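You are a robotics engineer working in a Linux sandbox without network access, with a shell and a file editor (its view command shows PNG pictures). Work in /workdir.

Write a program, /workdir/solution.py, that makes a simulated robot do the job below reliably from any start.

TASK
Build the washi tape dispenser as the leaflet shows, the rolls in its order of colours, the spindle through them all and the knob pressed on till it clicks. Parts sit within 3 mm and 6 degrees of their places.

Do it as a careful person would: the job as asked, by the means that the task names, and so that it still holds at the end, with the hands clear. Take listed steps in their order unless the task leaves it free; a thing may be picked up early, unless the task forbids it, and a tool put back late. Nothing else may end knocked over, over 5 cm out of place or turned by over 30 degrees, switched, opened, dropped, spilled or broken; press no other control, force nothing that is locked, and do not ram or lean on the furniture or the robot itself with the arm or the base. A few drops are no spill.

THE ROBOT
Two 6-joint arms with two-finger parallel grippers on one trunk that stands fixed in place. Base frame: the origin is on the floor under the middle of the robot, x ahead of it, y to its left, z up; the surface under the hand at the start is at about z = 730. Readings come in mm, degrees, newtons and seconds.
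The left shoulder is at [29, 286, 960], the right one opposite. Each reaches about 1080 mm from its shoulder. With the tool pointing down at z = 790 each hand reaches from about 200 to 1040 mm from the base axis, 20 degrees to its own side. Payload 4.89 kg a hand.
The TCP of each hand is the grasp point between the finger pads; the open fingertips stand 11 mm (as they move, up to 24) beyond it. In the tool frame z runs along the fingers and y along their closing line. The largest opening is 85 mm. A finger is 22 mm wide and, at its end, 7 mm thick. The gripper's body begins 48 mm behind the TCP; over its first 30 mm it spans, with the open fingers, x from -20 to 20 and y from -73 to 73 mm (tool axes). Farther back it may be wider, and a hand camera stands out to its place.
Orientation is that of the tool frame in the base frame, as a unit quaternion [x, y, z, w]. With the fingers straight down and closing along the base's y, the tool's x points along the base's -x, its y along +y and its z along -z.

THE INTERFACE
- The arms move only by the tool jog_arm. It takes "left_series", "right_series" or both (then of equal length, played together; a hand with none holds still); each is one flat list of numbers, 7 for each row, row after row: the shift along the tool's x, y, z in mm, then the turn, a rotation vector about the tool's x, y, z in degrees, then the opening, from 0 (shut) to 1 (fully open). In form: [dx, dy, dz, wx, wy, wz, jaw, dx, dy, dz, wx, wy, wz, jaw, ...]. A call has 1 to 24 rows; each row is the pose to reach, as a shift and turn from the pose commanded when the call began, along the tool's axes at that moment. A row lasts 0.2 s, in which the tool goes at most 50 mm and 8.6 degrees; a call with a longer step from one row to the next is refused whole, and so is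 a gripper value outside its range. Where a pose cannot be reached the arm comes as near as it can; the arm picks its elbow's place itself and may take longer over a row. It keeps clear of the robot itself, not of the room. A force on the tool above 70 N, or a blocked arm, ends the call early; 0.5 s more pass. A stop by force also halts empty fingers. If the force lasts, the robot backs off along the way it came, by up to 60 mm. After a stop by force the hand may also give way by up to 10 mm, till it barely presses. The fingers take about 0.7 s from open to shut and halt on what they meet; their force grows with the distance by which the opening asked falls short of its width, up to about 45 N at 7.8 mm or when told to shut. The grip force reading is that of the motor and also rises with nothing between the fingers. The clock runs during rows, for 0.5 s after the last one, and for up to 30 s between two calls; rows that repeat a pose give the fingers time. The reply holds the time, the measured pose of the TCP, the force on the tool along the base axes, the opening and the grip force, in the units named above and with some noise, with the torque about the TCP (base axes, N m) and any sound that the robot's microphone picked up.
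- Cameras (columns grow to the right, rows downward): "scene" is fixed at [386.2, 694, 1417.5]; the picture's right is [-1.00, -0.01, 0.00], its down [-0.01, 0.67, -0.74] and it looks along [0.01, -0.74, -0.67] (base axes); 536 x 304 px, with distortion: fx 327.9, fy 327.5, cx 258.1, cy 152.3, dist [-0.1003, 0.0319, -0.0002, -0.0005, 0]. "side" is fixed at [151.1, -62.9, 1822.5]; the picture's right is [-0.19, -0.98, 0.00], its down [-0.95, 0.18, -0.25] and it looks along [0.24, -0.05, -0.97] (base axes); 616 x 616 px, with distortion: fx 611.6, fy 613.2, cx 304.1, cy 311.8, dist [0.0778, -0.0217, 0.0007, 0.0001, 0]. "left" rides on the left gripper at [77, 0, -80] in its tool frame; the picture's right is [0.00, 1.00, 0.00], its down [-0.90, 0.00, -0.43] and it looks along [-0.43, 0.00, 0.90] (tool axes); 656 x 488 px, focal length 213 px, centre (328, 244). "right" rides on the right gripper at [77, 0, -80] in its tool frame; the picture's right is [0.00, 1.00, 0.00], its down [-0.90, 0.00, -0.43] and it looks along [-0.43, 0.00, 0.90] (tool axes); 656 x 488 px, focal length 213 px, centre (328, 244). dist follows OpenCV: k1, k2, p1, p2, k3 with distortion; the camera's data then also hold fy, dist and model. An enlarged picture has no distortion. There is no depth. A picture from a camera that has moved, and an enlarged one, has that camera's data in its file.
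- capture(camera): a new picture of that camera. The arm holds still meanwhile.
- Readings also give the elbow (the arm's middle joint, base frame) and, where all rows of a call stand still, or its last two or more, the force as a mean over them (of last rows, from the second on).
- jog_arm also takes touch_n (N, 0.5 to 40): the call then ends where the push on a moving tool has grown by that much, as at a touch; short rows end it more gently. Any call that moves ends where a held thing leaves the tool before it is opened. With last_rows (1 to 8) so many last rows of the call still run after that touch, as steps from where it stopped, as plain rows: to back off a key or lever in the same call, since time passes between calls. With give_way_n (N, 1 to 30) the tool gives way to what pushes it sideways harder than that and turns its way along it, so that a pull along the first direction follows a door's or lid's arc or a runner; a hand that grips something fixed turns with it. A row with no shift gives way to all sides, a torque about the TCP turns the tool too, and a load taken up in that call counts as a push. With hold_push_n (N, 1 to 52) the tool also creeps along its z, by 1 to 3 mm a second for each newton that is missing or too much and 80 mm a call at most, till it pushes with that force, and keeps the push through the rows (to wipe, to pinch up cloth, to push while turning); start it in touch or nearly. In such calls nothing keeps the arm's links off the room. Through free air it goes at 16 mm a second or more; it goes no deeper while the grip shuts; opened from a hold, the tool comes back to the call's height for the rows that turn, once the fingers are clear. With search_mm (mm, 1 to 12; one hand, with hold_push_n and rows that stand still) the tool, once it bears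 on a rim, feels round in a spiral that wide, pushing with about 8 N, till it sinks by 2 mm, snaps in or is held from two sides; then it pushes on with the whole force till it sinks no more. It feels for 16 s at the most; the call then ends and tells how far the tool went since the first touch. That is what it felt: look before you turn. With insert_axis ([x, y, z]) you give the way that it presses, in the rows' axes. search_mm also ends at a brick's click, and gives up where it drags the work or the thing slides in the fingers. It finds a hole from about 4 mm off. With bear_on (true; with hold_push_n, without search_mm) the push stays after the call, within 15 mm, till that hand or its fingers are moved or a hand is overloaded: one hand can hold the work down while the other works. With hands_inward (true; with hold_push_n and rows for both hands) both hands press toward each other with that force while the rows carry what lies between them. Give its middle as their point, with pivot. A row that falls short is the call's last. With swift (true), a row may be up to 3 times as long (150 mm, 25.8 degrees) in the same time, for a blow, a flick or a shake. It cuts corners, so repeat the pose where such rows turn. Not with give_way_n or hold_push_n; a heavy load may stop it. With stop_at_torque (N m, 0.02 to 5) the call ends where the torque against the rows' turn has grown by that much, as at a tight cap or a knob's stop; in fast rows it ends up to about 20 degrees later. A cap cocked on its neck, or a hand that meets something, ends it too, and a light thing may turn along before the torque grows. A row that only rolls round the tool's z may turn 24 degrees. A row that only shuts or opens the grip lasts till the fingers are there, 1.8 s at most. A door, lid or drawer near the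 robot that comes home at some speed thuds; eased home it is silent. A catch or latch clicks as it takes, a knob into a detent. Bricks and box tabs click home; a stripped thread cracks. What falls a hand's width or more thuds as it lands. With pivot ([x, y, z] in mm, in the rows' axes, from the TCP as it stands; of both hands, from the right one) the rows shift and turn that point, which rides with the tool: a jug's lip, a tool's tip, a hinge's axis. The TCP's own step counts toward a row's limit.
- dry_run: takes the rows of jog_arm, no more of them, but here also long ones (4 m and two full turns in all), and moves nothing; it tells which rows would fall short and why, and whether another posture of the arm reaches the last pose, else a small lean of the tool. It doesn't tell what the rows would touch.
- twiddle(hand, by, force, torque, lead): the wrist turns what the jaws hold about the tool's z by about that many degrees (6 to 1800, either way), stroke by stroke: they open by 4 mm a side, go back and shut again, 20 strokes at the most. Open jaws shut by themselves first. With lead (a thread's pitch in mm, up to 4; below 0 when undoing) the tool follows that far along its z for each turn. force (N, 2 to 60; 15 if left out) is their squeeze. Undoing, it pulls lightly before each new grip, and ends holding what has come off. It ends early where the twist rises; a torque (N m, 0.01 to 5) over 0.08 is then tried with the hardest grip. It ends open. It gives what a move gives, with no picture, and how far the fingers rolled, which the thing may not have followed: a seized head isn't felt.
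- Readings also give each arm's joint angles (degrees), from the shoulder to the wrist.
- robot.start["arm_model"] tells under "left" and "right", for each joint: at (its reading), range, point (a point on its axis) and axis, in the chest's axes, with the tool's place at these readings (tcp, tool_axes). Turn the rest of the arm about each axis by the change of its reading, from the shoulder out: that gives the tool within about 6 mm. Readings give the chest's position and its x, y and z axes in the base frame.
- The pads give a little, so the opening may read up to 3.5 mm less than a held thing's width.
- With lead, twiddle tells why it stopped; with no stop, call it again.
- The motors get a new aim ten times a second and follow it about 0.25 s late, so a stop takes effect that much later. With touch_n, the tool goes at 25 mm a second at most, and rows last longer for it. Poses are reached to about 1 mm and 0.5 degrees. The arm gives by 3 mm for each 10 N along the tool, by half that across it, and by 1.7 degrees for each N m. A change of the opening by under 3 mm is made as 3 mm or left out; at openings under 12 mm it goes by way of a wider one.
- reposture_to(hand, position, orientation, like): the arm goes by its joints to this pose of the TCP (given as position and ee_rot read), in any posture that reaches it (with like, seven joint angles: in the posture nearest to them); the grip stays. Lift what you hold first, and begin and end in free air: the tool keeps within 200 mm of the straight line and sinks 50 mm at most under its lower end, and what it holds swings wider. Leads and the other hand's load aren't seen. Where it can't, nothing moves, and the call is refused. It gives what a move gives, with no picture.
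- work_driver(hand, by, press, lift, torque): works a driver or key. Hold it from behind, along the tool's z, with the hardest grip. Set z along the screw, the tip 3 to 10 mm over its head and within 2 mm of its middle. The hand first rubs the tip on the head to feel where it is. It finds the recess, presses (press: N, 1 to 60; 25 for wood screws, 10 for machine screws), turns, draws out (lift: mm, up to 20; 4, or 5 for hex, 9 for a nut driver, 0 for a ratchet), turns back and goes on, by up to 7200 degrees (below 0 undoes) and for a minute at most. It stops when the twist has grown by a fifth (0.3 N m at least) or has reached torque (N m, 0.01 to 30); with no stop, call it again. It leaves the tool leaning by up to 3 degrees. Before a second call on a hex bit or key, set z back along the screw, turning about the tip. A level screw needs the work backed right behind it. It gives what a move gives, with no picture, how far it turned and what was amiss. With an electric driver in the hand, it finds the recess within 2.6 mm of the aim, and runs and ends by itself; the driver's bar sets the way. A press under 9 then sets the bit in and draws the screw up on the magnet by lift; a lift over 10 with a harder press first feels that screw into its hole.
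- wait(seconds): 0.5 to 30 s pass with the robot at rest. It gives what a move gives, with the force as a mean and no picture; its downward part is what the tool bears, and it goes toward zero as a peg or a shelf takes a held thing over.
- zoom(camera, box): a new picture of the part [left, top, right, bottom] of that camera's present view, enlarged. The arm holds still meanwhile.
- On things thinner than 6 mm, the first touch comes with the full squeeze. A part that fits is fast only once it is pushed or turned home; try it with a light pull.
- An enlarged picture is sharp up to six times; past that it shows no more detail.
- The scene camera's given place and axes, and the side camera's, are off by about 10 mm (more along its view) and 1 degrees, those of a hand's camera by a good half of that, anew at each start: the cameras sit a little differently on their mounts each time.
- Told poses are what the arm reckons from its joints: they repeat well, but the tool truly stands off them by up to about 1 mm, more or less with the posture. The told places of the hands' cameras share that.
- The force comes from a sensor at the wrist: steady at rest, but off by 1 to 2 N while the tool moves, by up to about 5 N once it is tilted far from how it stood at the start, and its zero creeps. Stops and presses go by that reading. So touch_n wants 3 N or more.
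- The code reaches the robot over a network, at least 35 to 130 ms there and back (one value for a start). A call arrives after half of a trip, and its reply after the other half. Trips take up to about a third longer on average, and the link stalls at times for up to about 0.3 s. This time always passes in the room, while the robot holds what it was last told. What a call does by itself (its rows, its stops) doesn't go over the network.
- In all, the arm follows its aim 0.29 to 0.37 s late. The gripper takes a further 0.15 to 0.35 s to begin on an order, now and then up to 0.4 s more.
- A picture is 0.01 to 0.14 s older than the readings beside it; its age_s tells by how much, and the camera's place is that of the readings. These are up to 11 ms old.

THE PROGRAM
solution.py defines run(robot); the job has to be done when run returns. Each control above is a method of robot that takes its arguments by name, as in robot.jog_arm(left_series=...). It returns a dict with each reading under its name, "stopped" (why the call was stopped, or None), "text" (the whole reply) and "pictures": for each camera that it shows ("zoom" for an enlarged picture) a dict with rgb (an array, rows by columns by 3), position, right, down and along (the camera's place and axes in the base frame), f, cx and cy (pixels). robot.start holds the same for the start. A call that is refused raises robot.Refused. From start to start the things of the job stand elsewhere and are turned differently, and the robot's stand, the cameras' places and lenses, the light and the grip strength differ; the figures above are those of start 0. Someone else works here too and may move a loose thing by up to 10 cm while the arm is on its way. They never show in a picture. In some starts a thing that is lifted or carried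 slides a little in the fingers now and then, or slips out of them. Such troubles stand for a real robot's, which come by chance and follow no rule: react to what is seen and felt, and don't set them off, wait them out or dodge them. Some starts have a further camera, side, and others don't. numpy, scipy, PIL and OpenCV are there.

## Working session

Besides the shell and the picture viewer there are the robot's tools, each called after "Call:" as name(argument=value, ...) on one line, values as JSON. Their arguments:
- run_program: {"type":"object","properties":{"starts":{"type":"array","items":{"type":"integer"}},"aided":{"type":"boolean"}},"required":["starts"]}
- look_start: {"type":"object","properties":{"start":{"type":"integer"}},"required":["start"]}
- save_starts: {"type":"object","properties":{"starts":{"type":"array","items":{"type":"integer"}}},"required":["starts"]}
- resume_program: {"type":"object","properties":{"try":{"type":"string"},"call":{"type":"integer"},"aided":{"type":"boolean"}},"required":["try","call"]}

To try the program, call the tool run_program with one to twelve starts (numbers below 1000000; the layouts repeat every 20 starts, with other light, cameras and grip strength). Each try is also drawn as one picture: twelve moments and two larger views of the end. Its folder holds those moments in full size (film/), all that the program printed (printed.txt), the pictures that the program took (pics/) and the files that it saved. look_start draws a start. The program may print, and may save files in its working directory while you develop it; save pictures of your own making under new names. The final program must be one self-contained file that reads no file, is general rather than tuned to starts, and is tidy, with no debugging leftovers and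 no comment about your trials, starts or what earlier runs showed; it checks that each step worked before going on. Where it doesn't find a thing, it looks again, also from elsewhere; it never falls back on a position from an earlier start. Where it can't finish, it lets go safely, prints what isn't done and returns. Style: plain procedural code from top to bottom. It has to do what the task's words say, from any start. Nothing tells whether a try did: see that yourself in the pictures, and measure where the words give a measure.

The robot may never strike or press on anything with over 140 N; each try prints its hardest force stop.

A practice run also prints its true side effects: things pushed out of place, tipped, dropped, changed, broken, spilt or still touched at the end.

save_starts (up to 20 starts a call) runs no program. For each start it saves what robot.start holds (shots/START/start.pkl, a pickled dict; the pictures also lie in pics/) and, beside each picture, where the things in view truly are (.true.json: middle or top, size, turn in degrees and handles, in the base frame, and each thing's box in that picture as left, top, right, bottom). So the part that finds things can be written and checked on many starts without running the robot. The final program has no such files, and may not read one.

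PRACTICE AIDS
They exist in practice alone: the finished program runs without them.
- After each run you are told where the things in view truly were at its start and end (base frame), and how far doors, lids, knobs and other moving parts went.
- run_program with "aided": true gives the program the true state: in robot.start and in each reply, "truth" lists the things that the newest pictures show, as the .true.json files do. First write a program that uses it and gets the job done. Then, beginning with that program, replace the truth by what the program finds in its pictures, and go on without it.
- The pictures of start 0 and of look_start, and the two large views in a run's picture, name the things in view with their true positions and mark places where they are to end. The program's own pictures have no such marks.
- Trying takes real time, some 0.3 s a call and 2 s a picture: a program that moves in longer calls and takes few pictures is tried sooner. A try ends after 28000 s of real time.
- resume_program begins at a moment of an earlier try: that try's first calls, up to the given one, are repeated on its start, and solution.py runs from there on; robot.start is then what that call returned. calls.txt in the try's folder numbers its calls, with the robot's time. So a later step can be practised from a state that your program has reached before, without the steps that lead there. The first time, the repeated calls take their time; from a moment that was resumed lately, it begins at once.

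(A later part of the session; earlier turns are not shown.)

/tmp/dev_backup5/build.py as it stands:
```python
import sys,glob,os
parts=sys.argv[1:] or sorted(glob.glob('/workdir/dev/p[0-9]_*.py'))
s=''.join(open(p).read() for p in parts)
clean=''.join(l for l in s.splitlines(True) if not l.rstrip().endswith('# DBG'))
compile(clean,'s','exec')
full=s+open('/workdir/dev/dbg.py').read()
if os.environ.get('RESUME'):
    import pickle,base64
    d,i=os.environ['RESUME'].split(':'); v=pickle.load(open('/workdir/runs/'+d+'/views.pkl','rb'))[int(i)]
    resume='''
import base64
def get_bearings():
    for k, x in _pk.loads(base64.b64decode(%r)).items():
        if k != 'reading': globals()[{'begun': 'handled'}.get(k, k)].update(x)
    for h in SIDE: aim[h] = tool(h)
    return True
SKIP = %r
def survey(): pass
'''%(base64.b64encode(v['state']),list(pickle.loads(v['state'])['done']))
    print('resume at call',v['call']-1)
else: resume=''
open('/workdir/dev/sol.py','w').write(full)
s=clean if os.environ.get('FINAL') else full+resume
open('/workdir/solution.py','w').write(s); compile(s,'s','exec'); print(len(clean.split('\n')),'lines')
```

```bash
cd /workdir; sed -n 1440,1764p solution.py
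```

```text
    where['base'] = max(fits, key=lambda pose: agreement(view, shape, pose, blockers))


def aim_at_seat(hand, attitude):
    """Measures the held part and the base in one picture. Gives the tool pose that seats the part."""
    name, _ = load[hand]
    measure_base(check_load(hand, around(seat(name)[:3, 3] - 20 * UP, 55)), kind(name) == 'rail')
    return tool_for(hand, seat(name), attitude)


def height_left(hand):
    """How far the held part is above its seat."""
    name, grip = load[hand]
    return (tool(hand) @ grip - seat(name))[2, 3]


def lower_in(hand, yaws, above, slack, aside=0.0, step=0.6):
    """Lowers the held part into its seat. Where it lands on the rim, the hand feels round for the way in.

    Fingers that land on the next roll would pull that out, so they let their own roll drop the last bit.
    """
    name, _ = load[hand]
    make_room(hand)
    options = [tool_for(hand, seat(name), down(yaw)) for yaw in yaws]
    options.sort(key=lambda pose: effort(hand, pose) - 30 * min(3, clearance(carry(pose, hand_points(45))[None])[0]))
    if not any(travel(hand, raised(goal, above), then=[goal]) for goal in options):
        raise Trouble('the %s arm cannot reach the place of the %s' % (hand, name))
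    attitude = aim[hand]
    for nudge in either_way(0, step, 2 * step, 3 * step):
        goal = shift(y=aside + nudge) @ aim_at_seat(hand, attitude)
        move(hand, raised(goal, above))
        any(feel(hand, raised(goal, height), stride=3) for height in (24, 14, -4))
        if kind(name) == 'cheek' and 2.5 < height_left(hand) < 14:
            play({hand: [aim[hand]] * 2}, hold_push_n=8, search_mm=3, insert_axis=list(-aim[hand][2, :3]))
            aim[hand] = placed(aim[hand], tool(hand)[:3, 3])
        if height_left(hand) < 2.5 or kind(name) == 'roll' and 8 < height_left(hand) < 19:
            release(hand, slack)
            move(hand, raised(aim[hand], above), 10)
            return
        move(hand, raised(goal, above), 10)
    raise Trouble('the %s does not go into its place' % name)


def fit_cheek(hand):
    hand = hand_over(hand) if reading[hand + '_width'] > 20 else hand
    lower_in(hand, [0], 35, 10)


def fit_roll(hand):
    slant = 90 - abs(90 - tilt_of(load[hand][1]))
    if 33 < slant < 70:
        set_down(hand)
    else:
        hand = hand_over(hand) if slant < 45 else hand
        lower_in(hand, [-90], 55, 9, aside=-0.45)


def fit_rail(hand):
    """A bar fits the notches only with its narrow side across them. The opening tells which side is held."""
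    (name, grip), width = load[hand], reading[hand + '_width']
    if width > 12.6 or abs(grip[0, 3]) > 56:
        return set_down(hand)
    across = grip[:3, 2 if width > 11 else 0]
    load[hand] = name, placed(swing(across, [0, np.copysign(1, across[1]), 0]) @ grip, grip[:3, 3])
    if width > 11:
        hand_over(hand)
    else:
        lower_in(hand, [-90, 90], 40, 4.5, step=1.0)


def fingertip(hand, point):
    """The tool pose in which the edge of the shut fingertips meets a point at the dispenser's end."""
    return shift(*point) @ down(90 * SIDE[hand], 15) @ shift(-11, 0, -25)


def reach_in(hand, point, distance):
    """Brings a hand's shut fingers to some distance outside a point at the dispenser's end."""
    opening[hand] = 0
    go(hand, fingertip(hand, point + [0, distance * SIDE[hand], 0]), then=[fingertip(hand, point)])
    unloaded[hand] = force(hand)


def back_off(hand):
    move(hand, shift(y=20 * SIDE[hand]) @ aim[hand], 10)


def head_at_home():
    return carry(seat('spindle'), [0, 0, -93])


def push_spindle():
    """Pushes the spindle toward home with the right hand's shut fingers, which stay there. Tells how short it is."""
    short = feel('right', fingertip('right', head_at_home()), touch=8, stride=3)
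    where['spindle'] = seat('spindle') @ shift(z=-short)
    return short


def push_with_end_raised():
    """Raises the spindle's far end to the left cheek's hole by the last roll, and pushes again."""
    grasp = aligned(ROLLS[0], seat(ROLLS[0]), down(-90) @ inverse(RIM_GRIP)) @ RIM_GRIP
    opening['left'] = 52
    go('left', raised(grasp, 45), then=[grasp])
    if feel('left', grasp, touch=5) < 3:
        set_jaws('left', squeeze_for(ROLLS[0]))
        move('left', raised(grasp, 3.2))
        push_spindle()
        move('left', grasp)
        set_jaws('left', 52)
    move('left', raised(grasp, 45), 10)


def send_home():
    """Pushes the spindle's end through the left cheek, while the left hand keeps that from tipping."""
    brow = carry(seat('left cheek'), [0, 4, 19])
    reach_in('right', head_at_home(), 18 + max(0, (seat('spindle') - where['spindle'])[1, 3]))
    reach_in('left', brow, 25)
    feel('left', fingertip('left', brow), touch=6, stride=3)
    if push_spindle() > 2.5:
        back_off('right')
        back_off('left')
        push_with_end_raised()
    else:
        back_off('left')
    back_off('right')


def push_spindle_back():
    """Pushes the spindle's end back, out of the way of the left cheek."""
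    end = carry(seat('spindle'), [0, 1, 93])
    make_room('left')
    reach_in('left', end, 20)
    feel('left', fingertip('left', end - [0, 21, 0]), touch=8, stride=3)
    where['spindle'] = seat('spindle') @ shift(z=-21)
    done.discard('spindle')
    back_off('left')


def fit_spindle(hand):
    """Feeds the spindle through the right cheek and the rolls as far as the fingers allow, then sends it home."""
    make_room(hand)
    attitude = down(-90, 30)
    go(hand, tool_for(hand, seat('spindle') @ shift(z=-182), attitude))
    goal = aim_at_seat(hand, attitude)
    outside, fed = (shift(*seat('spindle')[:3, 2] * -distance) @ goal for distance in (182, 42))
    back = outside
    for x, z in ((0, 1), (0, 2.5), (0, -0.5), (1.5, 1), (-1.5, 1), (0, 4), (0, -2)):
        feel(hand, shift(x, 0, z) @ back, touch=8)
        short = feel(hand, shift(x, 0, z) @ fed, touch=6)
        if short < 3:
            break
        back = shift(*seat('spindle')[:3, 2] * -(short + 8)) @ fed
    else:
        if feel(hand, back, touch=8) + feel(hand, outside, touch=8) < 3:
            raise Trouble('the spindle does not go in')
    release(hand, 14)
    move(hand, aim[hand] @ shift(z=-50), 15)
    send_home()


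def press_together():
    """Presses the knob on between both hands, in steps and evenly from both sides, until it clicks."""
    pushes = dict(left=0.0, right=0.0)
    for _ in range(30):
        if heard or max(pushes.values()) > 55:
            break
        paths = {}
        for hand in SIDE:
            axes, more = aim[hand][:3, :3], np.clip(4 + 0.7 * (pushes[OTHER[hand]] - pushes[hand]), -2, 6)
            paths[hand] = [shift(*axes @ (COMPLIANCE * axes[1] * -SIDE[hand] * more)) @ aim[hand]] * 2
        play(paths)
        pushes = {hand: (force(hand) - unloaded[hand])[1] * SIDE[hand] for hand in SIDE}
    play({hand: [placed(aim[hand], tool(hand)[:3, 3])] * 2 for hand in SIDE})


def shows_hole(view, pose):
    """Whether the knob's face that ought to be plain has the hole in it."""
    spots = np.vstack([np.c_[ring(radius), np.full(48, 8)] for radius in (1, 3, 5, 7, 9)])
    light = sample(view['image'], project(view, carry(pose, spots))).sum(-1)
    return np.percentile(light, 10) < 0.52 * np.percentile(light, 90)


def fit_knob(hand):
    """Slides the knob onto the spindle's peg and presses it on, with the right hand backing the spindle."""
    if shows_hole(check_load(hand), tool(hand) @ load[hand][1]):
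        load[hand] = 'knob', load[hand][1] @ turn('x', 180)
        return set_down(hand)
    attitude, outside = down(90, 60), shift(y=16)
    heard.clear()
    reach_in('right', head_at_home(), 18)
    go(hand, shift(0, 25, 0) @ tool_for(hand, seat('knob'), attitude), then=[tool_for(hand, seat('knob'), attitude)])
    for x, z in ((0, 0), (0, 1.5), (0, -1.5), (1.5, 0), (-1.5, 0), (0, 3), (0, -3)):
        if push_spindle() > 3:
            break
        goal = shift(x, 0, z) @ aim_at_seat(hand, attitude)
        move(hand, outside @ goal)
        unloaded[hand] = force(hand)
        feel(hand, shift(y=-2) @ goal, stride=1.5)
        short = (tool(hand) - goal + fingertip('right', head_at_home()) - tool('right'))[1, 3]
        if short < 5:
            press_together()
            release(hand, 12)
            move(hand, aim[hand] @ shift(z=-45), 10)
            return back_off('right')
        move(hand, outside @ goal, 5)
    back_off('right')
    raise Trouble('the knob does not go onto the peg')


def press_knob():
    """Presses a knob that sits loose on the peg, with the shut fingers of both hands."""
    face = carry(seat('knob'), [0, 0, 8])
    reach_in('right', head_at_home(), 25)
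    push_spindle()
    reach_in('left', face, 25)
    feel('left', fingertip('left', face - [0, 3, 0]), stride=2)
    press_together()
    for hand in SIDE:
        back_off(hand)


FITTERS = {'cheek': fit_cheek, 'roll': fit_roll, 'spindle': fit_spindle, 'knob': fit_knob, 'rail': fit_rail}


def put_right(names):
    """Looks over parts that were built in and goes back to any that were disturbed, until none has to be touched."""
    middle = on_board(z=AXIS_HEIGHT)
    for _ in range(4):
        view = photo(look_down(hands_for(names[-1], middle), middle, 200), around(middle, 100, 20))
        shares = {name: painted(view, shape_of(name), seat(name), others(name)) for name in names}
        begun = reading['time']
        if not all(build_in(name) for name in names if shares[name] < (0.6 if kind(name) == 'rail' else 0.3)):
            return False
        if max(handled.values(), default=0) < begun:
            return True
    return False


def ready_for(name):
    """Makes sure of the parts that the spindle or the knob is about to lock in."""
    if name == 'spindle':
        return put_right(ORDER[:ORDER.index(name)])
    return build_in('left cheek') and ('spindle' in done or build_in('spindle') and ready_for(name))


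def advance(name):
    """Does the next thing that a part needs. Tells whether it was seen to be in its place."""
    if not load:
        threaded = name in where and near_seat(name, where[name])
        if name in ('spindle', 'knob') and not threaded and not ready_for(name):
            raise Trouble('the dispenser is not ready for the %s' % name)
        view = locate(name)
        if is_seated(name, view) and (name != 'knob' or heard):
            return True
        if name == 'spindle' and near_seat(name, where[name]):
            send_home()
        elif name == 'knob' and near_seat(name, where[name]):
            press_knob()
        elif name == 'left cheek' and 'spindle' in done:
            push_spindle_back()
        else:
            hand = hover(name, view)
            if is_seated(name, view) and name != 'knob':
                return True
            take(hand, name)
    for hand in list(load):
        if load[hand][0] != name or name in ('spindle', 'knob') and hand != usual_hand(name):
            set_down(hand)
        else:
            FITTERS[kind(name)](hand)
    return False


def attempt(step, *arguments):
    """Runs a step and gives its result; where it runs into trouble, says so and gives None."""
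    try:
        return step(*arguments)
    except (Trouble, robot.Refused) as trouble:
        print('%.0f s: %s' % (reading['time'], trouble))


def regain_bearings():
    """Finds the board anew, in case it has been shifted with all that lies on it."""
    old = where['board']
    for hand in SIDE:
        park(hand)
    get_bearings()
    where.update({name: where['board'] @ inverse(old) @ where[name] for name in ORDER if name in where})


def build_in(name):
    """Works at a part until it is seen in its place. One that stays in the hand through troubles is taken anew."""
    done.discard(name)
    troubles = 0
    for _ in range(14):
        if reading['time'] > TIME_LIMIT:
            break
        outcome = attempt(advance, name)
        if outcome:
            done.add(name)
            return True
        troubles = troubles + 1 if outcome is None else 0
        if troubles > 1 and load:
            attempt(set_down, next(iter(load)))
        if troubles == 4 and not load:
            attempt(regain_bearings)
    return False


def run(interface):
    global robot
    robot = interface
    reading.update(robot.start)
    if any(attempt(get_bearings) for _ in range(2)):
        attempt(survey)
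        if all(build_in(name) for name in ORDER):
            attempt(put_right, ORDER[ORDER.index('spindle'):])
        for hand in list(load):
            attempt(set_down, hand)
        for hand in list(load):
            attempt(lay_down, hand, raised(aim[hand], TABLE_Z - aim[hand][2, 3]))
        for hand in SIDE:
            attempt(park, hand)
    left_to_do = [name for name in ORDER if name not in done]
    print('Not done: ' + ', '.join(left_to_do) if left_to_do else 'The dispenser is built.')
```

```bash
cd /workdir; ls runs/032_start84/pics | grep png | tr '\n' ' '; python3 - <<'E'
from PIL import Image, ImageDraw
import glob,os
fs=sorted(glob.glob('runs/032_start84/pics/*.png'))
fs=[f for f in fs if 120<=int(os.path.basename(f)[:3])<=225]
print(fs)
W=5; w,h=400,298
im=Image.new('RGB',(W*w,((len(fs)+W-1)//W)*h))
for i,f in enumerate(fs):
    a=Image.open(f).convert('RGB').resize((w,h)); ImageDraw.Draw(a).text((4,4),os.path.basename(f),fill=(255,255,0)); im.paste(a,(i%W*w,i//W*h))
im.save('/tmp/a.png')
E
```

```text
000_left.png 000_right.png 000_scene.png 000_side.png 006_left.png 007_right.png 013_right.png 016_right.png 020_right.png 023_right.png 030_left.png 033_left.png 037_left.png 041_left.png 045_left.png 048_left.png 054_right.png 060_zoom.png 064_zoom.png 073_zoom.png 084_zoom.png 087_zoom.png 091_zoom.png 101_zoom.png 111_zoom.png 117_zoom.png 120_zoom.png 129_zoom.png 134_zoom.png 144_zoom.png 155_zoom.png 160_zoom.png 164_zoom.png 173_zoom.png 177_zoom.png 187_zoom.png 194_zoom.png 201_zoom.png 207_zoom.png 214_zoom.png 221_zoom.png 227_zoom.png 236_zoom.png 246_zoom.png 251_zoom.png 254_zoom.png 258_zoom.png 261_right.png 264_zoom.png 267_zoom.png 276_zoom.png 280_zoom.png 290_zoom.png 299_zoom.png 305_zoom.png 308_zoom.png 316_zoom.png 321_zoom.png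 330_zoom.png 340_zoom.png 345_zoom.png 348_zoom.png 357_zoom.png 361_zoom.png 370_zoom.png 380_zoom.png 385_zoom.png 388_zoom.png 397_zoom.png 401_zoom.png 410_zoom.png 420_zoom.png 425_zoom.png 428_zoom.png 437_zoom.png 441_zoom.png 450_zoom.png 460_zoom.png 465_zoom.png 468_zoom.png 472_zoom.png 480_zoom.png 511_zoom.png 516_zoom.png 519_zoom.png 523_zoom.png 530_zoom.png 536_zoom.png 541_zoom.png 546_zoom.png 565_zoom.png 568_zoom.png 571_zoom.png 579_zoom.png 589_zoom.png 592_zoom.png 595_zoom.png 603_zoom.png 612_zoom.png 615_zoom.png ['runs/032_start84/pics/120_zoom.png', 'runs/032_start84/pics/129_zoom.png', 'runs/032_start84/pics/134_zoom.png', 'runs/032_start84/pics/144_zoom.png', 'runs/032_start84/pics/155_zoom.png', 'runs/032_start84/pics/160_zoom.png', 'runs/032_start84/pics/164_zoom.png', 'runs/032_start84/pics/173_zoom.png', 'runs/032_start84/pics/177_zoom.png', 'runs/032_start84/pics/187_zoom.png', 'runs/032_start84/pics/194_zoom.png', 'runs/032_start84/pics/201_zoom.png', 'runs/032_start84/pics/207_zoom.png', 'runs/032_start84/pics/214_zoom.png', 'runs/032_start84/pics/221_zoom.png']
```

View /tmp/a.png

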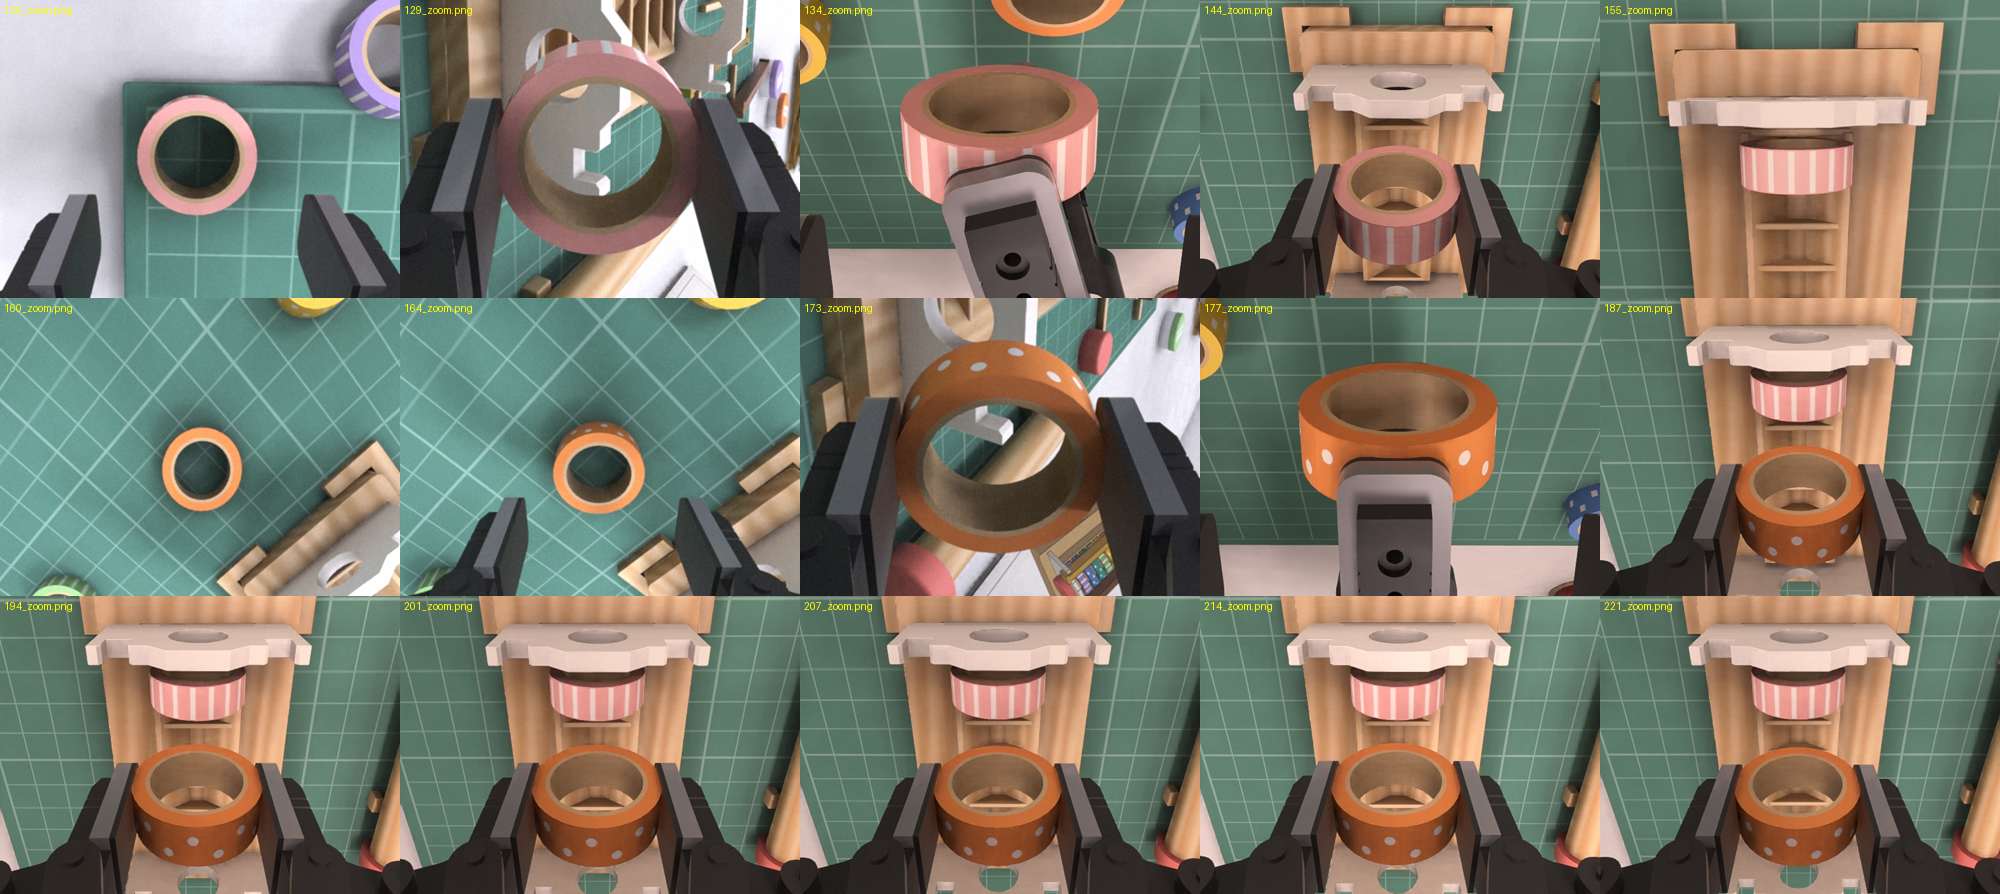

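```bash
cd /workdir; cat runs/032_start84/pics/187_zoom.json; python3 - <<'E'
def load(d):
    L=[l.split() for l in open(d+'/calls.txt')]
    return [(int(l[0]),float(l[1]),l[3]) for l in L if l and l[0].isdigit()]
A=load('runs/032_start84')
t=0; s=''
for n,tt,k in A:
    c={'jog_arm':'j','dry_run':'d','zoom':'Z','capture':'C'}.get(k,k)
    if c in 'ZC': s+=' %s\n[%d %.0fs]'%(c,n,tt)
    elif c=='d': s+=' d'
    else: s+=' %.1f'%(tt-t)
    t=tt
print(s)
E
grep -rh "so far" runs/027_start17/*.txt | head -3; python3 - <<'E'
import pickle,glob
L=pickle.load(open('/workdir/runs/027_start17/log.pkl','rb'))
for i,(n,kw,rep) in enumerate(L):
    t=rep.get('text','')
    if 'so far' in t or 'hardest' in t:
        print(i,[l for l in t.split('\n') if not l.startswith(('left_','right_','chest'))]); 
        if i>5 and 'hardest' in t: break
E
```

```text
{"position": [466.4, 93.5, 927.0], "right": [1.0, -0.0032, 0.0012], "down": [-0.0034, -0.9037, 0.4283], "along": [-0.0003, -0.4283, -0.9037], "f": 565.5, "cx": 326.7, "cy": 189.6, "age_s": 0.094} 1.4 1.1 1.8 2.0 C
[5 6s] C
[6 6s] d 3.8 d 4.2 C
[11 15s] d 3.4 C
[14 19s] d 3.3 C
[17 24s] d 3.3 C
[20 28s] d 3.8 d 3.1 C
[25 36s] d 3.3 C
[28 40s] d 3.4 C
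[31 44s] d 3.4 C
[34 49s] d 4.0 C
[37 54s] d 2.3 C
[40 56s] d 3.4 d 1.6 C
[45 62s] d 1.7 d 2.6 Z
[50 91s] d 2.6 Z
[53 94s] d 1.0 3.2 1.5 1.4 d 3.5 Z
[61 105s] 2.4 1.6 1.5 2.1 1.3 1.6 d 1.6 Z
[70 117s] d 2.0 Z
[73 120s] d 3.8 Z
[76 124s] d 1.0 3.2 1.5 1.6 d 4.2 Z
[84 136s] 2.4 1.6 1.6 2.0 1.4 1.6 d 1.6 Z
[93 149s] d 3.7 d 1.5 Z
[98 155s] d 2.0 Z
[101 158s] d 1.0 3.2 1.6 1.6 d 2.8 Z
[109 169s] 2.6 d 4.1 Z
[113 176s] 2.9 2.1 1.4 1.3 d 3.0 d 2.2 Z
[122 190s] 2.6 3.0 1.6 2.3 1.4 1.9 d 1.6 Z
[131 204s] d 3.7 d 2.8 Z
[136 212s] d 1.9 Z
[139 215s] d 1.0 3.1 2.1 1.4 d 3.1 Z
[147 227s] 2.9 d 4.4 Z
[151 234s] 2.9 1.3 1.4 1.4 d 3.1 d 2.2 Z
[160 247s] 3.0 3.0 1.6 1.7 1.7 Z
[166 258s] 3.1 3.0 1.6 1.6 1.8 Z
[172 269s] 3.3 3.0 1.5 1.7 1.7 Z
[178 281s] 3.1 3.0 1.5 1.7 1.8 Z
[184 292s] 3.3 3.0 1.5 1.7 1.8 Z
[190 303s] 3.2 3.0 1.5 1.6 1.8 Z
[196 315s] 3.0 3.0 1.6 1.6 1.8 d 1.0 Z
[204 327s] 3.0 3.0 1.5 2.2 1.3 2.0 d 1.6 Z
[213 342s] d 3.6 d 2.8 Z
[218 349s] d 1.7 Z
[221 352s] d 1.5 Z
[224 355s] d 1.8 C
[227 359s] d 2.0 Z
[230 362s] d 1.7 Z
[233 365s] d 1.0 3.1 2.3 1.6 d 3.2 Z
[241 378s] 2.8 d 4.2 Z
[245 386s] 2.9 1.5 1.4 1.4 d 3.0 d 2.2 Z
[254 398s] 2.8 3.0 1.6 2.1 1.4 2.0 d 1.5 Z
[263 413s] d 4.3 d 3.2 Z
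[268 422s] d 1.8 Z
[271 424s] d 1.0 3.2 1.3 1.4 d 3.8 Z
[279 436s] 2.7 d 4.2 Z
[283 444s] 2.8 2.3 1.3 1.4 d 2.9 d 2.2 Z
[292 457s] 2.7 3.0 1.6 2.3 1.4 2.0 d 1.5 Z
[301 472s] d 4.2 d 3.8 Z
[306 481s] d 2.8 Z
[309 485s] d 1.0 3.2 1.6 1.6 d 3.5 Z
[317 497s] 2.7 d 4.2 Z
[321 504s] 2.9 1.6 1.4 1.3 d 2.9 d 2.2 Z
[330 516s] 2.8 2.9 1.6 2.1 1.4 1.9 d 1.6 Z
[339 531s] d 4.2 d 2.6 Z
[344 539s] d 1.8 Z
[347 542s] d 1.0 3.2 2.2 1.4 d 2.8 Z
[355 554s] 2.7 d 4.0 Z
[359 560s] 2.9 2.2 1.6 1.4 d 3.0 d 2.3 Z
[368 574s] 2.8 3.0 1.6 2.1 1.4 2.0 d 1.5 Z
[377 589s] d 4.3 d 2.0 Z
[382 596s] d 2.0 Z
[385 599s] d 1.2 3.2 1.4 1.3 d 3.0 Z
[393 611s] 2.6 d 4.1 Z
[397 618s] 2.9 1.6 1.4 1.3 d 3.1 d 2.1 Z
[406 631s] 2.7 3.1 1.6 2.1 1.1 2.0 d 1.7 Z
[415 645s] d 3.8 d 3.4 Z
[420 654s] d 1.7 Z
[423 656s] d 4.8 1.4 Z
[427 662s] d 1.0 3.2 1.3 1.6 d 2.8 Z
[435 673s] 2.9 4.7 4.0 1.6 1.5 d 1.8 d 4.6 2.6 4.8 1.1 1.4 d 4.8 2.2 3.2 1.6 1.0 2.5 1.0 1.4 1.8 1.3 d 3.9 d 2.0 Z
[464 732s] d 3.6 d 3.2 Z
[469 740s] d 2.1 Z
[472 742s] d 4.8 1.0 Z
[476 749s] d 1.0 3.2 1.6 1.3 Z
[482 756s] d 4.7 d 3.8 2.1 Z
[488 768s] 1.9 3.0 1.4 1.0 Z
[493 776s] 1.9 2.3 1.2 1.0 Z
[498 782s] 2.0 3.5 1.2 1.2 1.2 1.2 1.2 1.1 1.2 1.2 1.4 1.7 1.4 d 4.4 d 4.4 Z
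[516 811s] d 2.8 Z
[519 814s] d 1.8 Z
[522 817s] d 1.0 3.2 1.6 1.5 d 3.2 Z
[530 829s] 2.3 1.9 1.6 2.2 1.9 1.7 d 1.8 Z
[539 842s] d 2.6 Z
[542 846s] d 1.8 Z
[545 849s] d 0.9 3.2 1.6 1.6 d 2.6 Z
[553 860s] 2.3 1.9 1.6 2.3 1.9 1.8 d 2.0 Z
[562 874s] d 1.4 Z
[565 876s] d 3.6
stops so far: 1, the hardest at 99 N
stops so far: 1, the hardest at 99 N
275 ['time: 388.8', "right joints allow a turn about the tool's z of: [130.0, -220.0]", 'stops so far: 1, the hardest at 99 N', 'stopped in row 4 (left hand): the force on the tool passed its limit at 99 N (the readings are from after the stop) (hand on the other arm); the commanded pose is now the measured one']
```

```bash
cd /workdir; python3 - <<'E'
from PIL import Image, ImageDraw
import glob,os
fs=sorted(glob.glob('runs/032_start84/pics/*.png'))
fs=[f for f in fs if 511<=int(os.path.basename(f)[:3])<=570]
W=3; w,h=656,488
im=Image.new('RGB',(W*w,((len(fs)+W-1)//W)*h))
for i,f in enumerate(fs):
    a=Image.open(f).convert('RGB').resize((w,h)); ImageDraw.Draw(a).text((4,4),os.path.basename(f),fill=(255,255,0)); im.paste(a,(i%W*w,i//W*h))
im.save('/tmp/a.png')
E
python3 dev/build.py
```

```text
1764 lines
```

View /tmp/a.png

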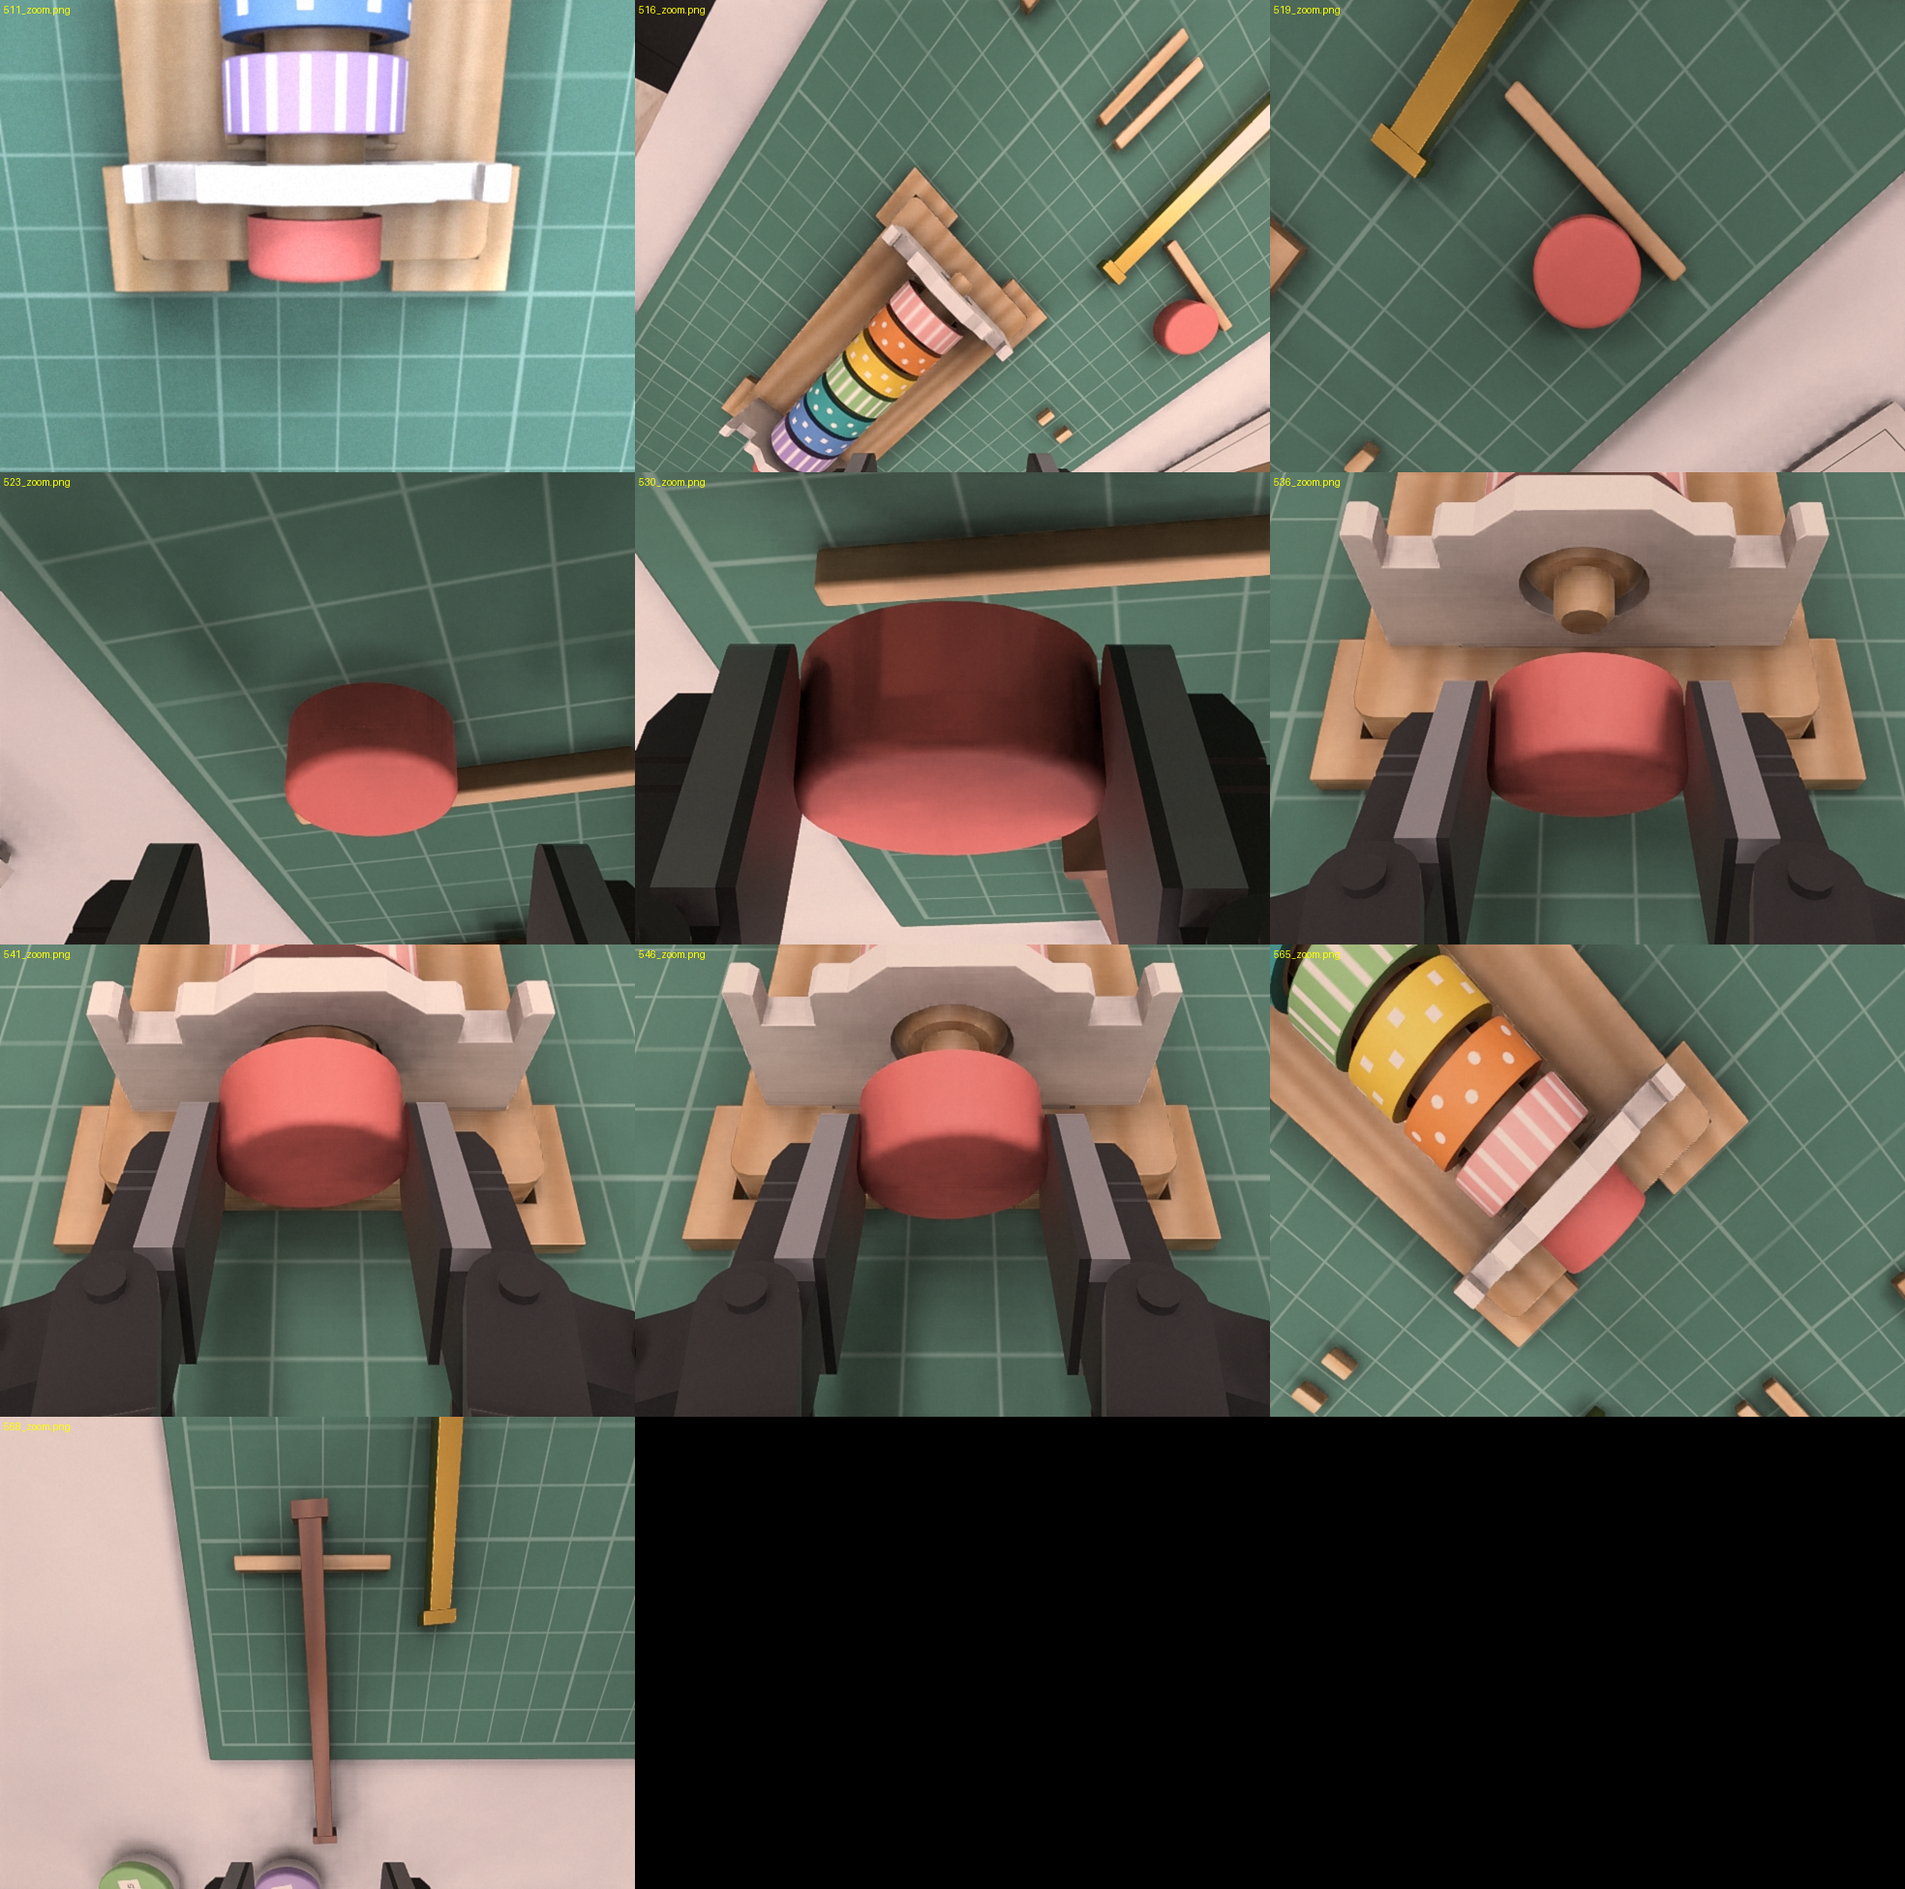

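Call:
run_program(starts=[84,104,124,144], aided=true)

```text
start 84: the program ran to its end; ended at 955 s after 557 calls; force stops 1, the hardest at 70 N; side effects: wd cheek0 is still touched; wd pink is still touched; picture: runs/033_start84/film.png
truly, at the start (base frame, mm): white cheek middle [470.0, 200.0, 766.0], turned 0.0 degrees; white cheek middle [390.0, 200.0, 766.0], turned 0.0 degrees; pink washi roll middle [351.0, -391.0, 745.0], turned 80.0 degrees; orange washi roll middle [483.0, -185.0, 745.0], turned 97.0 degrees; yellow washi roll middle [382.0, -214.0, 745.0], turned 41.0 degrees; green washi roll middle [611.0, -186.0, 745.0], turned -13.0 degrees; teal washi roll middle [315.0, 32.0, 743.0], turned -17.0 degrees; blue washi roll middle [574.0, -360.0, 745.0], turned -158.0 degrees; purple washi roll middle [314.0, -317.0, 743.0], turned -40.0 degrees; wooden spindle middle [595.0, -16.0, 756.0], turned -49.0 degrees; gold front bar middle [524.0, 219.0, 744.0], turned 95.0 degrees; wooden back rail middle [577.0, 347.0, 746.0], turned 93.0 degrees; red end knob middle [595.0, 149.0, 746.0], turned 174.0 degrees; shut purple tin middle [600.0, 480.0, 740.0], turned -78.0 degrees; shut green tin middle [707.0, 475.0, 740.0], turned -85.0 degrees; dispenser base middle [465.0, -20.0, 752.0], turned -90.0 degrees
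truly, at the end (base frame, mm): white cheek middle [469.0, 55.0, 785.0], turned 90.0 degrees; white cheek middle [465.0, -97.0, 774.0], turned -90.0 degrees; pink washi roll middle [466.0, 37.0, 779.0], turned -83.0 degrees; orange washi roll middle [466.0, 18.0, 779.0], turned 0.0 degrees; yellow washi roll middle [466.0, 0.0, 779.0], turned 0.0 degrees; green washi roll middle [466.0, -19.0, 779.0], turned 0.0 degrees; teal washi roll middle [466.0, -39.0, 779.0], turned 0.0 degrees; blue washi roll middle [466.0, -59.0, 779.0], turned 180.0 degrees; purple washi roll middle [466.0, -78.0, 779.0], turned 0.0 degrees; wooden spindle middle [595.0, -16.0, 756.0], turned 0.0 degrees; gold front bar middle [524.0, 219.0, 744.0], turned 95.0 degrees; wooden back rail middle [577.0, 347.0, 746.0], turned 93.0 degrees; red end knob middle [595.0, 149.0, 746.0], turned 174.0 degrees; dispenser base middle [466.0, -20.0, 752.0], turned -90.0 degrees; green project board middle [485.0, -20.0, 738.0], turned -90.0 degrees; red ribbon reel middle [600.0, -520.0, 739.0], turned -90.0 degrees
809 s: the left cheek does not go into its place
919 s: the left cheek does not go into its place
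all(build_in(name) for name in names if shares[name] < (0.6 if kind(name) == 'rail' else 0.3)):
SystemError: watchdog st position: [-0.0, -0.0, 960.0]
chest axes: [[1.0, 0.0, 0.0001], [0.0, 1.0, 0.0], [-0.0001, 0.0, 1.0]]
stops so far: 1, the hardest at 70 N
stopped in row 2 (left hand): the force on the tool passed its limit at 70 N (the readings are from after the stop); the commanded pose is now the measured one

start 104: the program ran to its end; ended at 726 s after 492 calls; force stops 0; side effects: none; picture: runs/033_start104/film.png
truly, at the start (base frame, mm): white cheek middle [470.0, 200.0, 766.0], turned 0.0 degrees; white cheek middle [390.0, 200.0, 766.0], turned 0.0 degrees; pink washi roll middle [351.0, -391.0, 745.0], turned 80.0 degrees; orange washi roll middle [483.0, -185.0, 745.0], turned 97.0 degrees; yellow washi roll middle [382.0, -214.0, 745.0], turned 41.0 degrees; green washi roll middle [611.0, -186.0, 745.0], turned -13.0 degrees; teal washi roll middle [315.0, 32.0, 743.0], turned -17.0 degrees; blue washi roll middle [574.0, -360.0, 745.0], turned -158.0 degrees; purple washi roll middle [314.0, -317.0, 743.0], turned -40.0 degrees; wooden spindle middle [595.0, -16.0, 756.0], turned -48.0 degrees; gold front bar middle [524.0, 219.0, 744.0], turned 95.0 degrees; wooden back rail middle [577.0, 348.0, 746.0], turned 93.0 degrees; red end knob middle [595.0, 150.0, 746.0], turned 174.0 degrees; blue ribbon reel middle [695.0, -515.0, 739.0], turned -90.0 degrees; red ribbon reel middle [600.0, -520.0, 739.0], turned -90.0 degrees; dispenser leaflet middle [791.0, -19.0, 863.0], turned -94.0 degrees
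truly, at the end (base frame, mm): white cheek middle [466.0, 56.0, 774.0], turned 90.0 degrees; white cheek middle [464.0, -96.0, 774.0], turned 90.0 degrees; pink washi roll middle [465.0, 38.0, 779.0], turned 0.0 degrees; orange washi roll middle [465.0, 19.0, 779.0], turned 0.0 degrees; yellow washi roll middle [465.0, -1.0, 779.0], turned 0.0 degrees; green washi roll middle [465.0, -20.0, 779.0], turned 0.0 degrees; teal washi roll middle [465.0, -39.0, 779.0], turned 0.0 degrees; blue washi roll middle [465.0, -58.0, 779.0], turned 180.0 degrees; purple washi roll middle [465.0, -78.0, 779.0], turned 0.0 degrees; wooden spindle middle [465.0, -24.0, 779.0], turned 0.0 degrees; gold front bar middle [432.0, -20.0, 792.0], turned 90.0 degrees; wooden back rail middle [498.0, -20.0, 792.0], turned 89.0 degrees; red end knob middle [466.0, 68.0, 779.0], turned 180.0 degrees; shut purple tin middle [600.0, 480.0, 740.0], turned -78.0 degrees; red ribbon reel middle [600.0, -520.0, 739.0], turned -90.0 degrees; shut orange tin middle [658.0, 542.0, 740.0], turned -110.0 degrees
The dispenser is built.
end 725.8

start 124: the program ran to its end; ended at 921 s after 571 calls; force stops 0; side effects: none; picture: runs/033_start124/film.png
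truly, at the start (base frame, mm): white cheek middle [470.0, 200.0, 766.0], turned 0.0 degrees; white cheek middle [390.0, 200.0, 766.0], turned 0.0 degrees; pink washi roll middle [351.0, -391.0, 745.0], turned 80.0 degrees; orange washi roll middle [483.0, -185.0, 745.0], turned 97.0 degrees; yellow washi roll middle [382.0, -214.0, 745.0], turned 41.0 degrees; green washi roll middle [611.0, -186.0, 745.0], turned -13.0 degrees; teal washi roll middle [315.0, 32.0, 743.0], turned -17.0 degrees; blue washi roll middle [574.0, -360.0, 745.0], turned -158.0 degrees; purple washi roll middle [314.0, -317.0, 743.0], turned -40.0 degrees; wooden spindle middle [595.0, -16.0, 756.0], turned -49.0 degrees; gold front bar middle [524.0, 219.0, 744.0], turned 95.0 degrees; wooden back rail middle [577.0, 347.0, 746.0], turned 93.0 degrees; red end knob middle [595.0, 149.0, 746.0], turned 174.0 degrees; shut green tin middle [707.0, 475.0, 740.0], turned -85.0 degrees; shut purple tin middle [600.0, 480.0, 740.0], turned -78.0 degrees; dispenser leaflet middle [791.0, -20.0, 863.0], turned -94.0 degrees
truly, at the end (base frame, mm): white cheek middle [465.0, 56.0, 774.0], turned 90.0 degrees; white cheek middle [465.0, -97.0, 774.0], turned 90.0 degrees; pink washi roll middle [465.0, 38.0, 779.0], turned -180.0 degrees; orange washi roll middle [465.0, 18.0, 779.0], turned 0.0 degrees; yellow washi roll middle [465.0, 0.0, 779.0], turned 0.0 degrees; green washi roll middle [465.0, -20.0, 779.0], turned 0.0 degrees; teal washi roll middle [465.0, -40.0, 779.0], turned 0.0 degrees; blue washi roll middle [465.0, -59.0, 779.0], turned -180.0 degrees; purple washi roll middle [465.0, -78.0, 779.0], turned 0.0 degrees; wooden spindle middle [465.0, -24.0, 779.0], turned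 180.0 degrees; gold front bar middle [432.0, -22.0, 792.0], turned 90.0 degrees; wooden back rail middle [498.0, -20.0, 792.0], turned -90.0 degrees; red end knob middle [466.0, 68.0, 779.0], turned 180.0 degrees; shut purple tin middle [600.0, 480.0, 740.0], turned -78.0 degrees; red ribbon reel middle [600.0, -520.0, 739.0], turned -90.0 degrees; shut orange tin middle [658.0, 542.0, 740.0], turned -110.0 degrees
174 s: the fingers did not get hold of the pink
294 s: the pink does not go into its place
The dispenser is built.
end 920.7

start 144: the program ran to its end; ended at 718 s after 497 calls; force stops 0; side effects: none; picture: runs/033_start144/film.png
truly, at the start (base frame, mm): white cheek middle [470.0, 200.0, 766.0], turned 0.0 degrees; white cheek middle [390.0, 200.0, 766.0], turned 0.0 degrees; pink washi roll middle [351.0, -391.0, 745.0], turned 80.0 degrees; orange washi roll middle [483.0, -185.0, 745.0], turned 97.0 degrees; yellow washi roll middle [382.0, -214.0, 745.0], turned 41.0 degrees; green washi roll middle [611.0, -186.0, 745.0], turned -13.0 degrees; teal washi roll middle [315.0, 32.0, 743.0], turned -17.0 degrees; blue washi roll middle [574.0, -360.0, 745.0], turned -158.0 degrees; purple washi roll middle [314.0, -317.0, 743.0], turned -40.0 degrees; wooden spindle middle [595.0, -16.0, 756.0], turned -48.0 degrees; gold front bar middle [524.0, 219.0, 744.0], turned 95.0 degrees; wooden back rail middle [577.0, 348.0, 746.0], turned 93.0 degrees; red end knob middle [595.0, 150.0, 746.0], turned 174.0 degrees; shut green tin middle [707.0, 475.0, 740.0], turned -85.0 degrees; shut purple tin middle [600.0, 480.0, 740.0], turned -78.0 degrees; shut orange tin middle [658.0, 542.0, 740.0], turned -110.0 degrees
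truly, at the end (base frame, mm): white cheek middle [465.0, 56.0, 774.0], turned 90.0 degrees; white cheek middle [465.0, -96.0, 774.0], turned 90.0 degrees; pink washi roll middle [465.0, 38.0, 779.0], turned 0.0 degrees; orange washi roll middle [465.0, 18.0, 779.0], turned 0.0 degrees; yellow washi roll middle [465.0, -1.0, 779.0], turned 0.0 degrees; green washi roll middle [465.0, -21.0, 779.0], turned 0.0 degrees; teal washi roll middle [465.0, -40.0, 779.0], turned 0.0 degrees; blue washi roll middle [465.0, -59.0, 779.0], turned -180.0 degrees; purple washi roll middle [465.0, -78.0, 779.0], turned 0.0 degrees; wooden spindle middle [465.0, -23.0, 779.0], turned 0.0 degrees; gold front bar middle [432.0, -20.0, 792.0], turned 90.0 degrees; wooden back rail middle [498.0, -20.0, 792.0], turned 90.0 degrees; red end knob middle [465.0, 69.0, 779.0], turned -180.0 degrees; shut purple tin middle [600.0, 480.0, 740.0], turned -78.0 degrees; red ribbon reel middle [600.0, -520.0, 739.0], turned -90.0 degrees; shut orange tin middle [658.0, 542.0, 740.0], turned -110.0 degrees
The dispenser is built.
end 717.6
```

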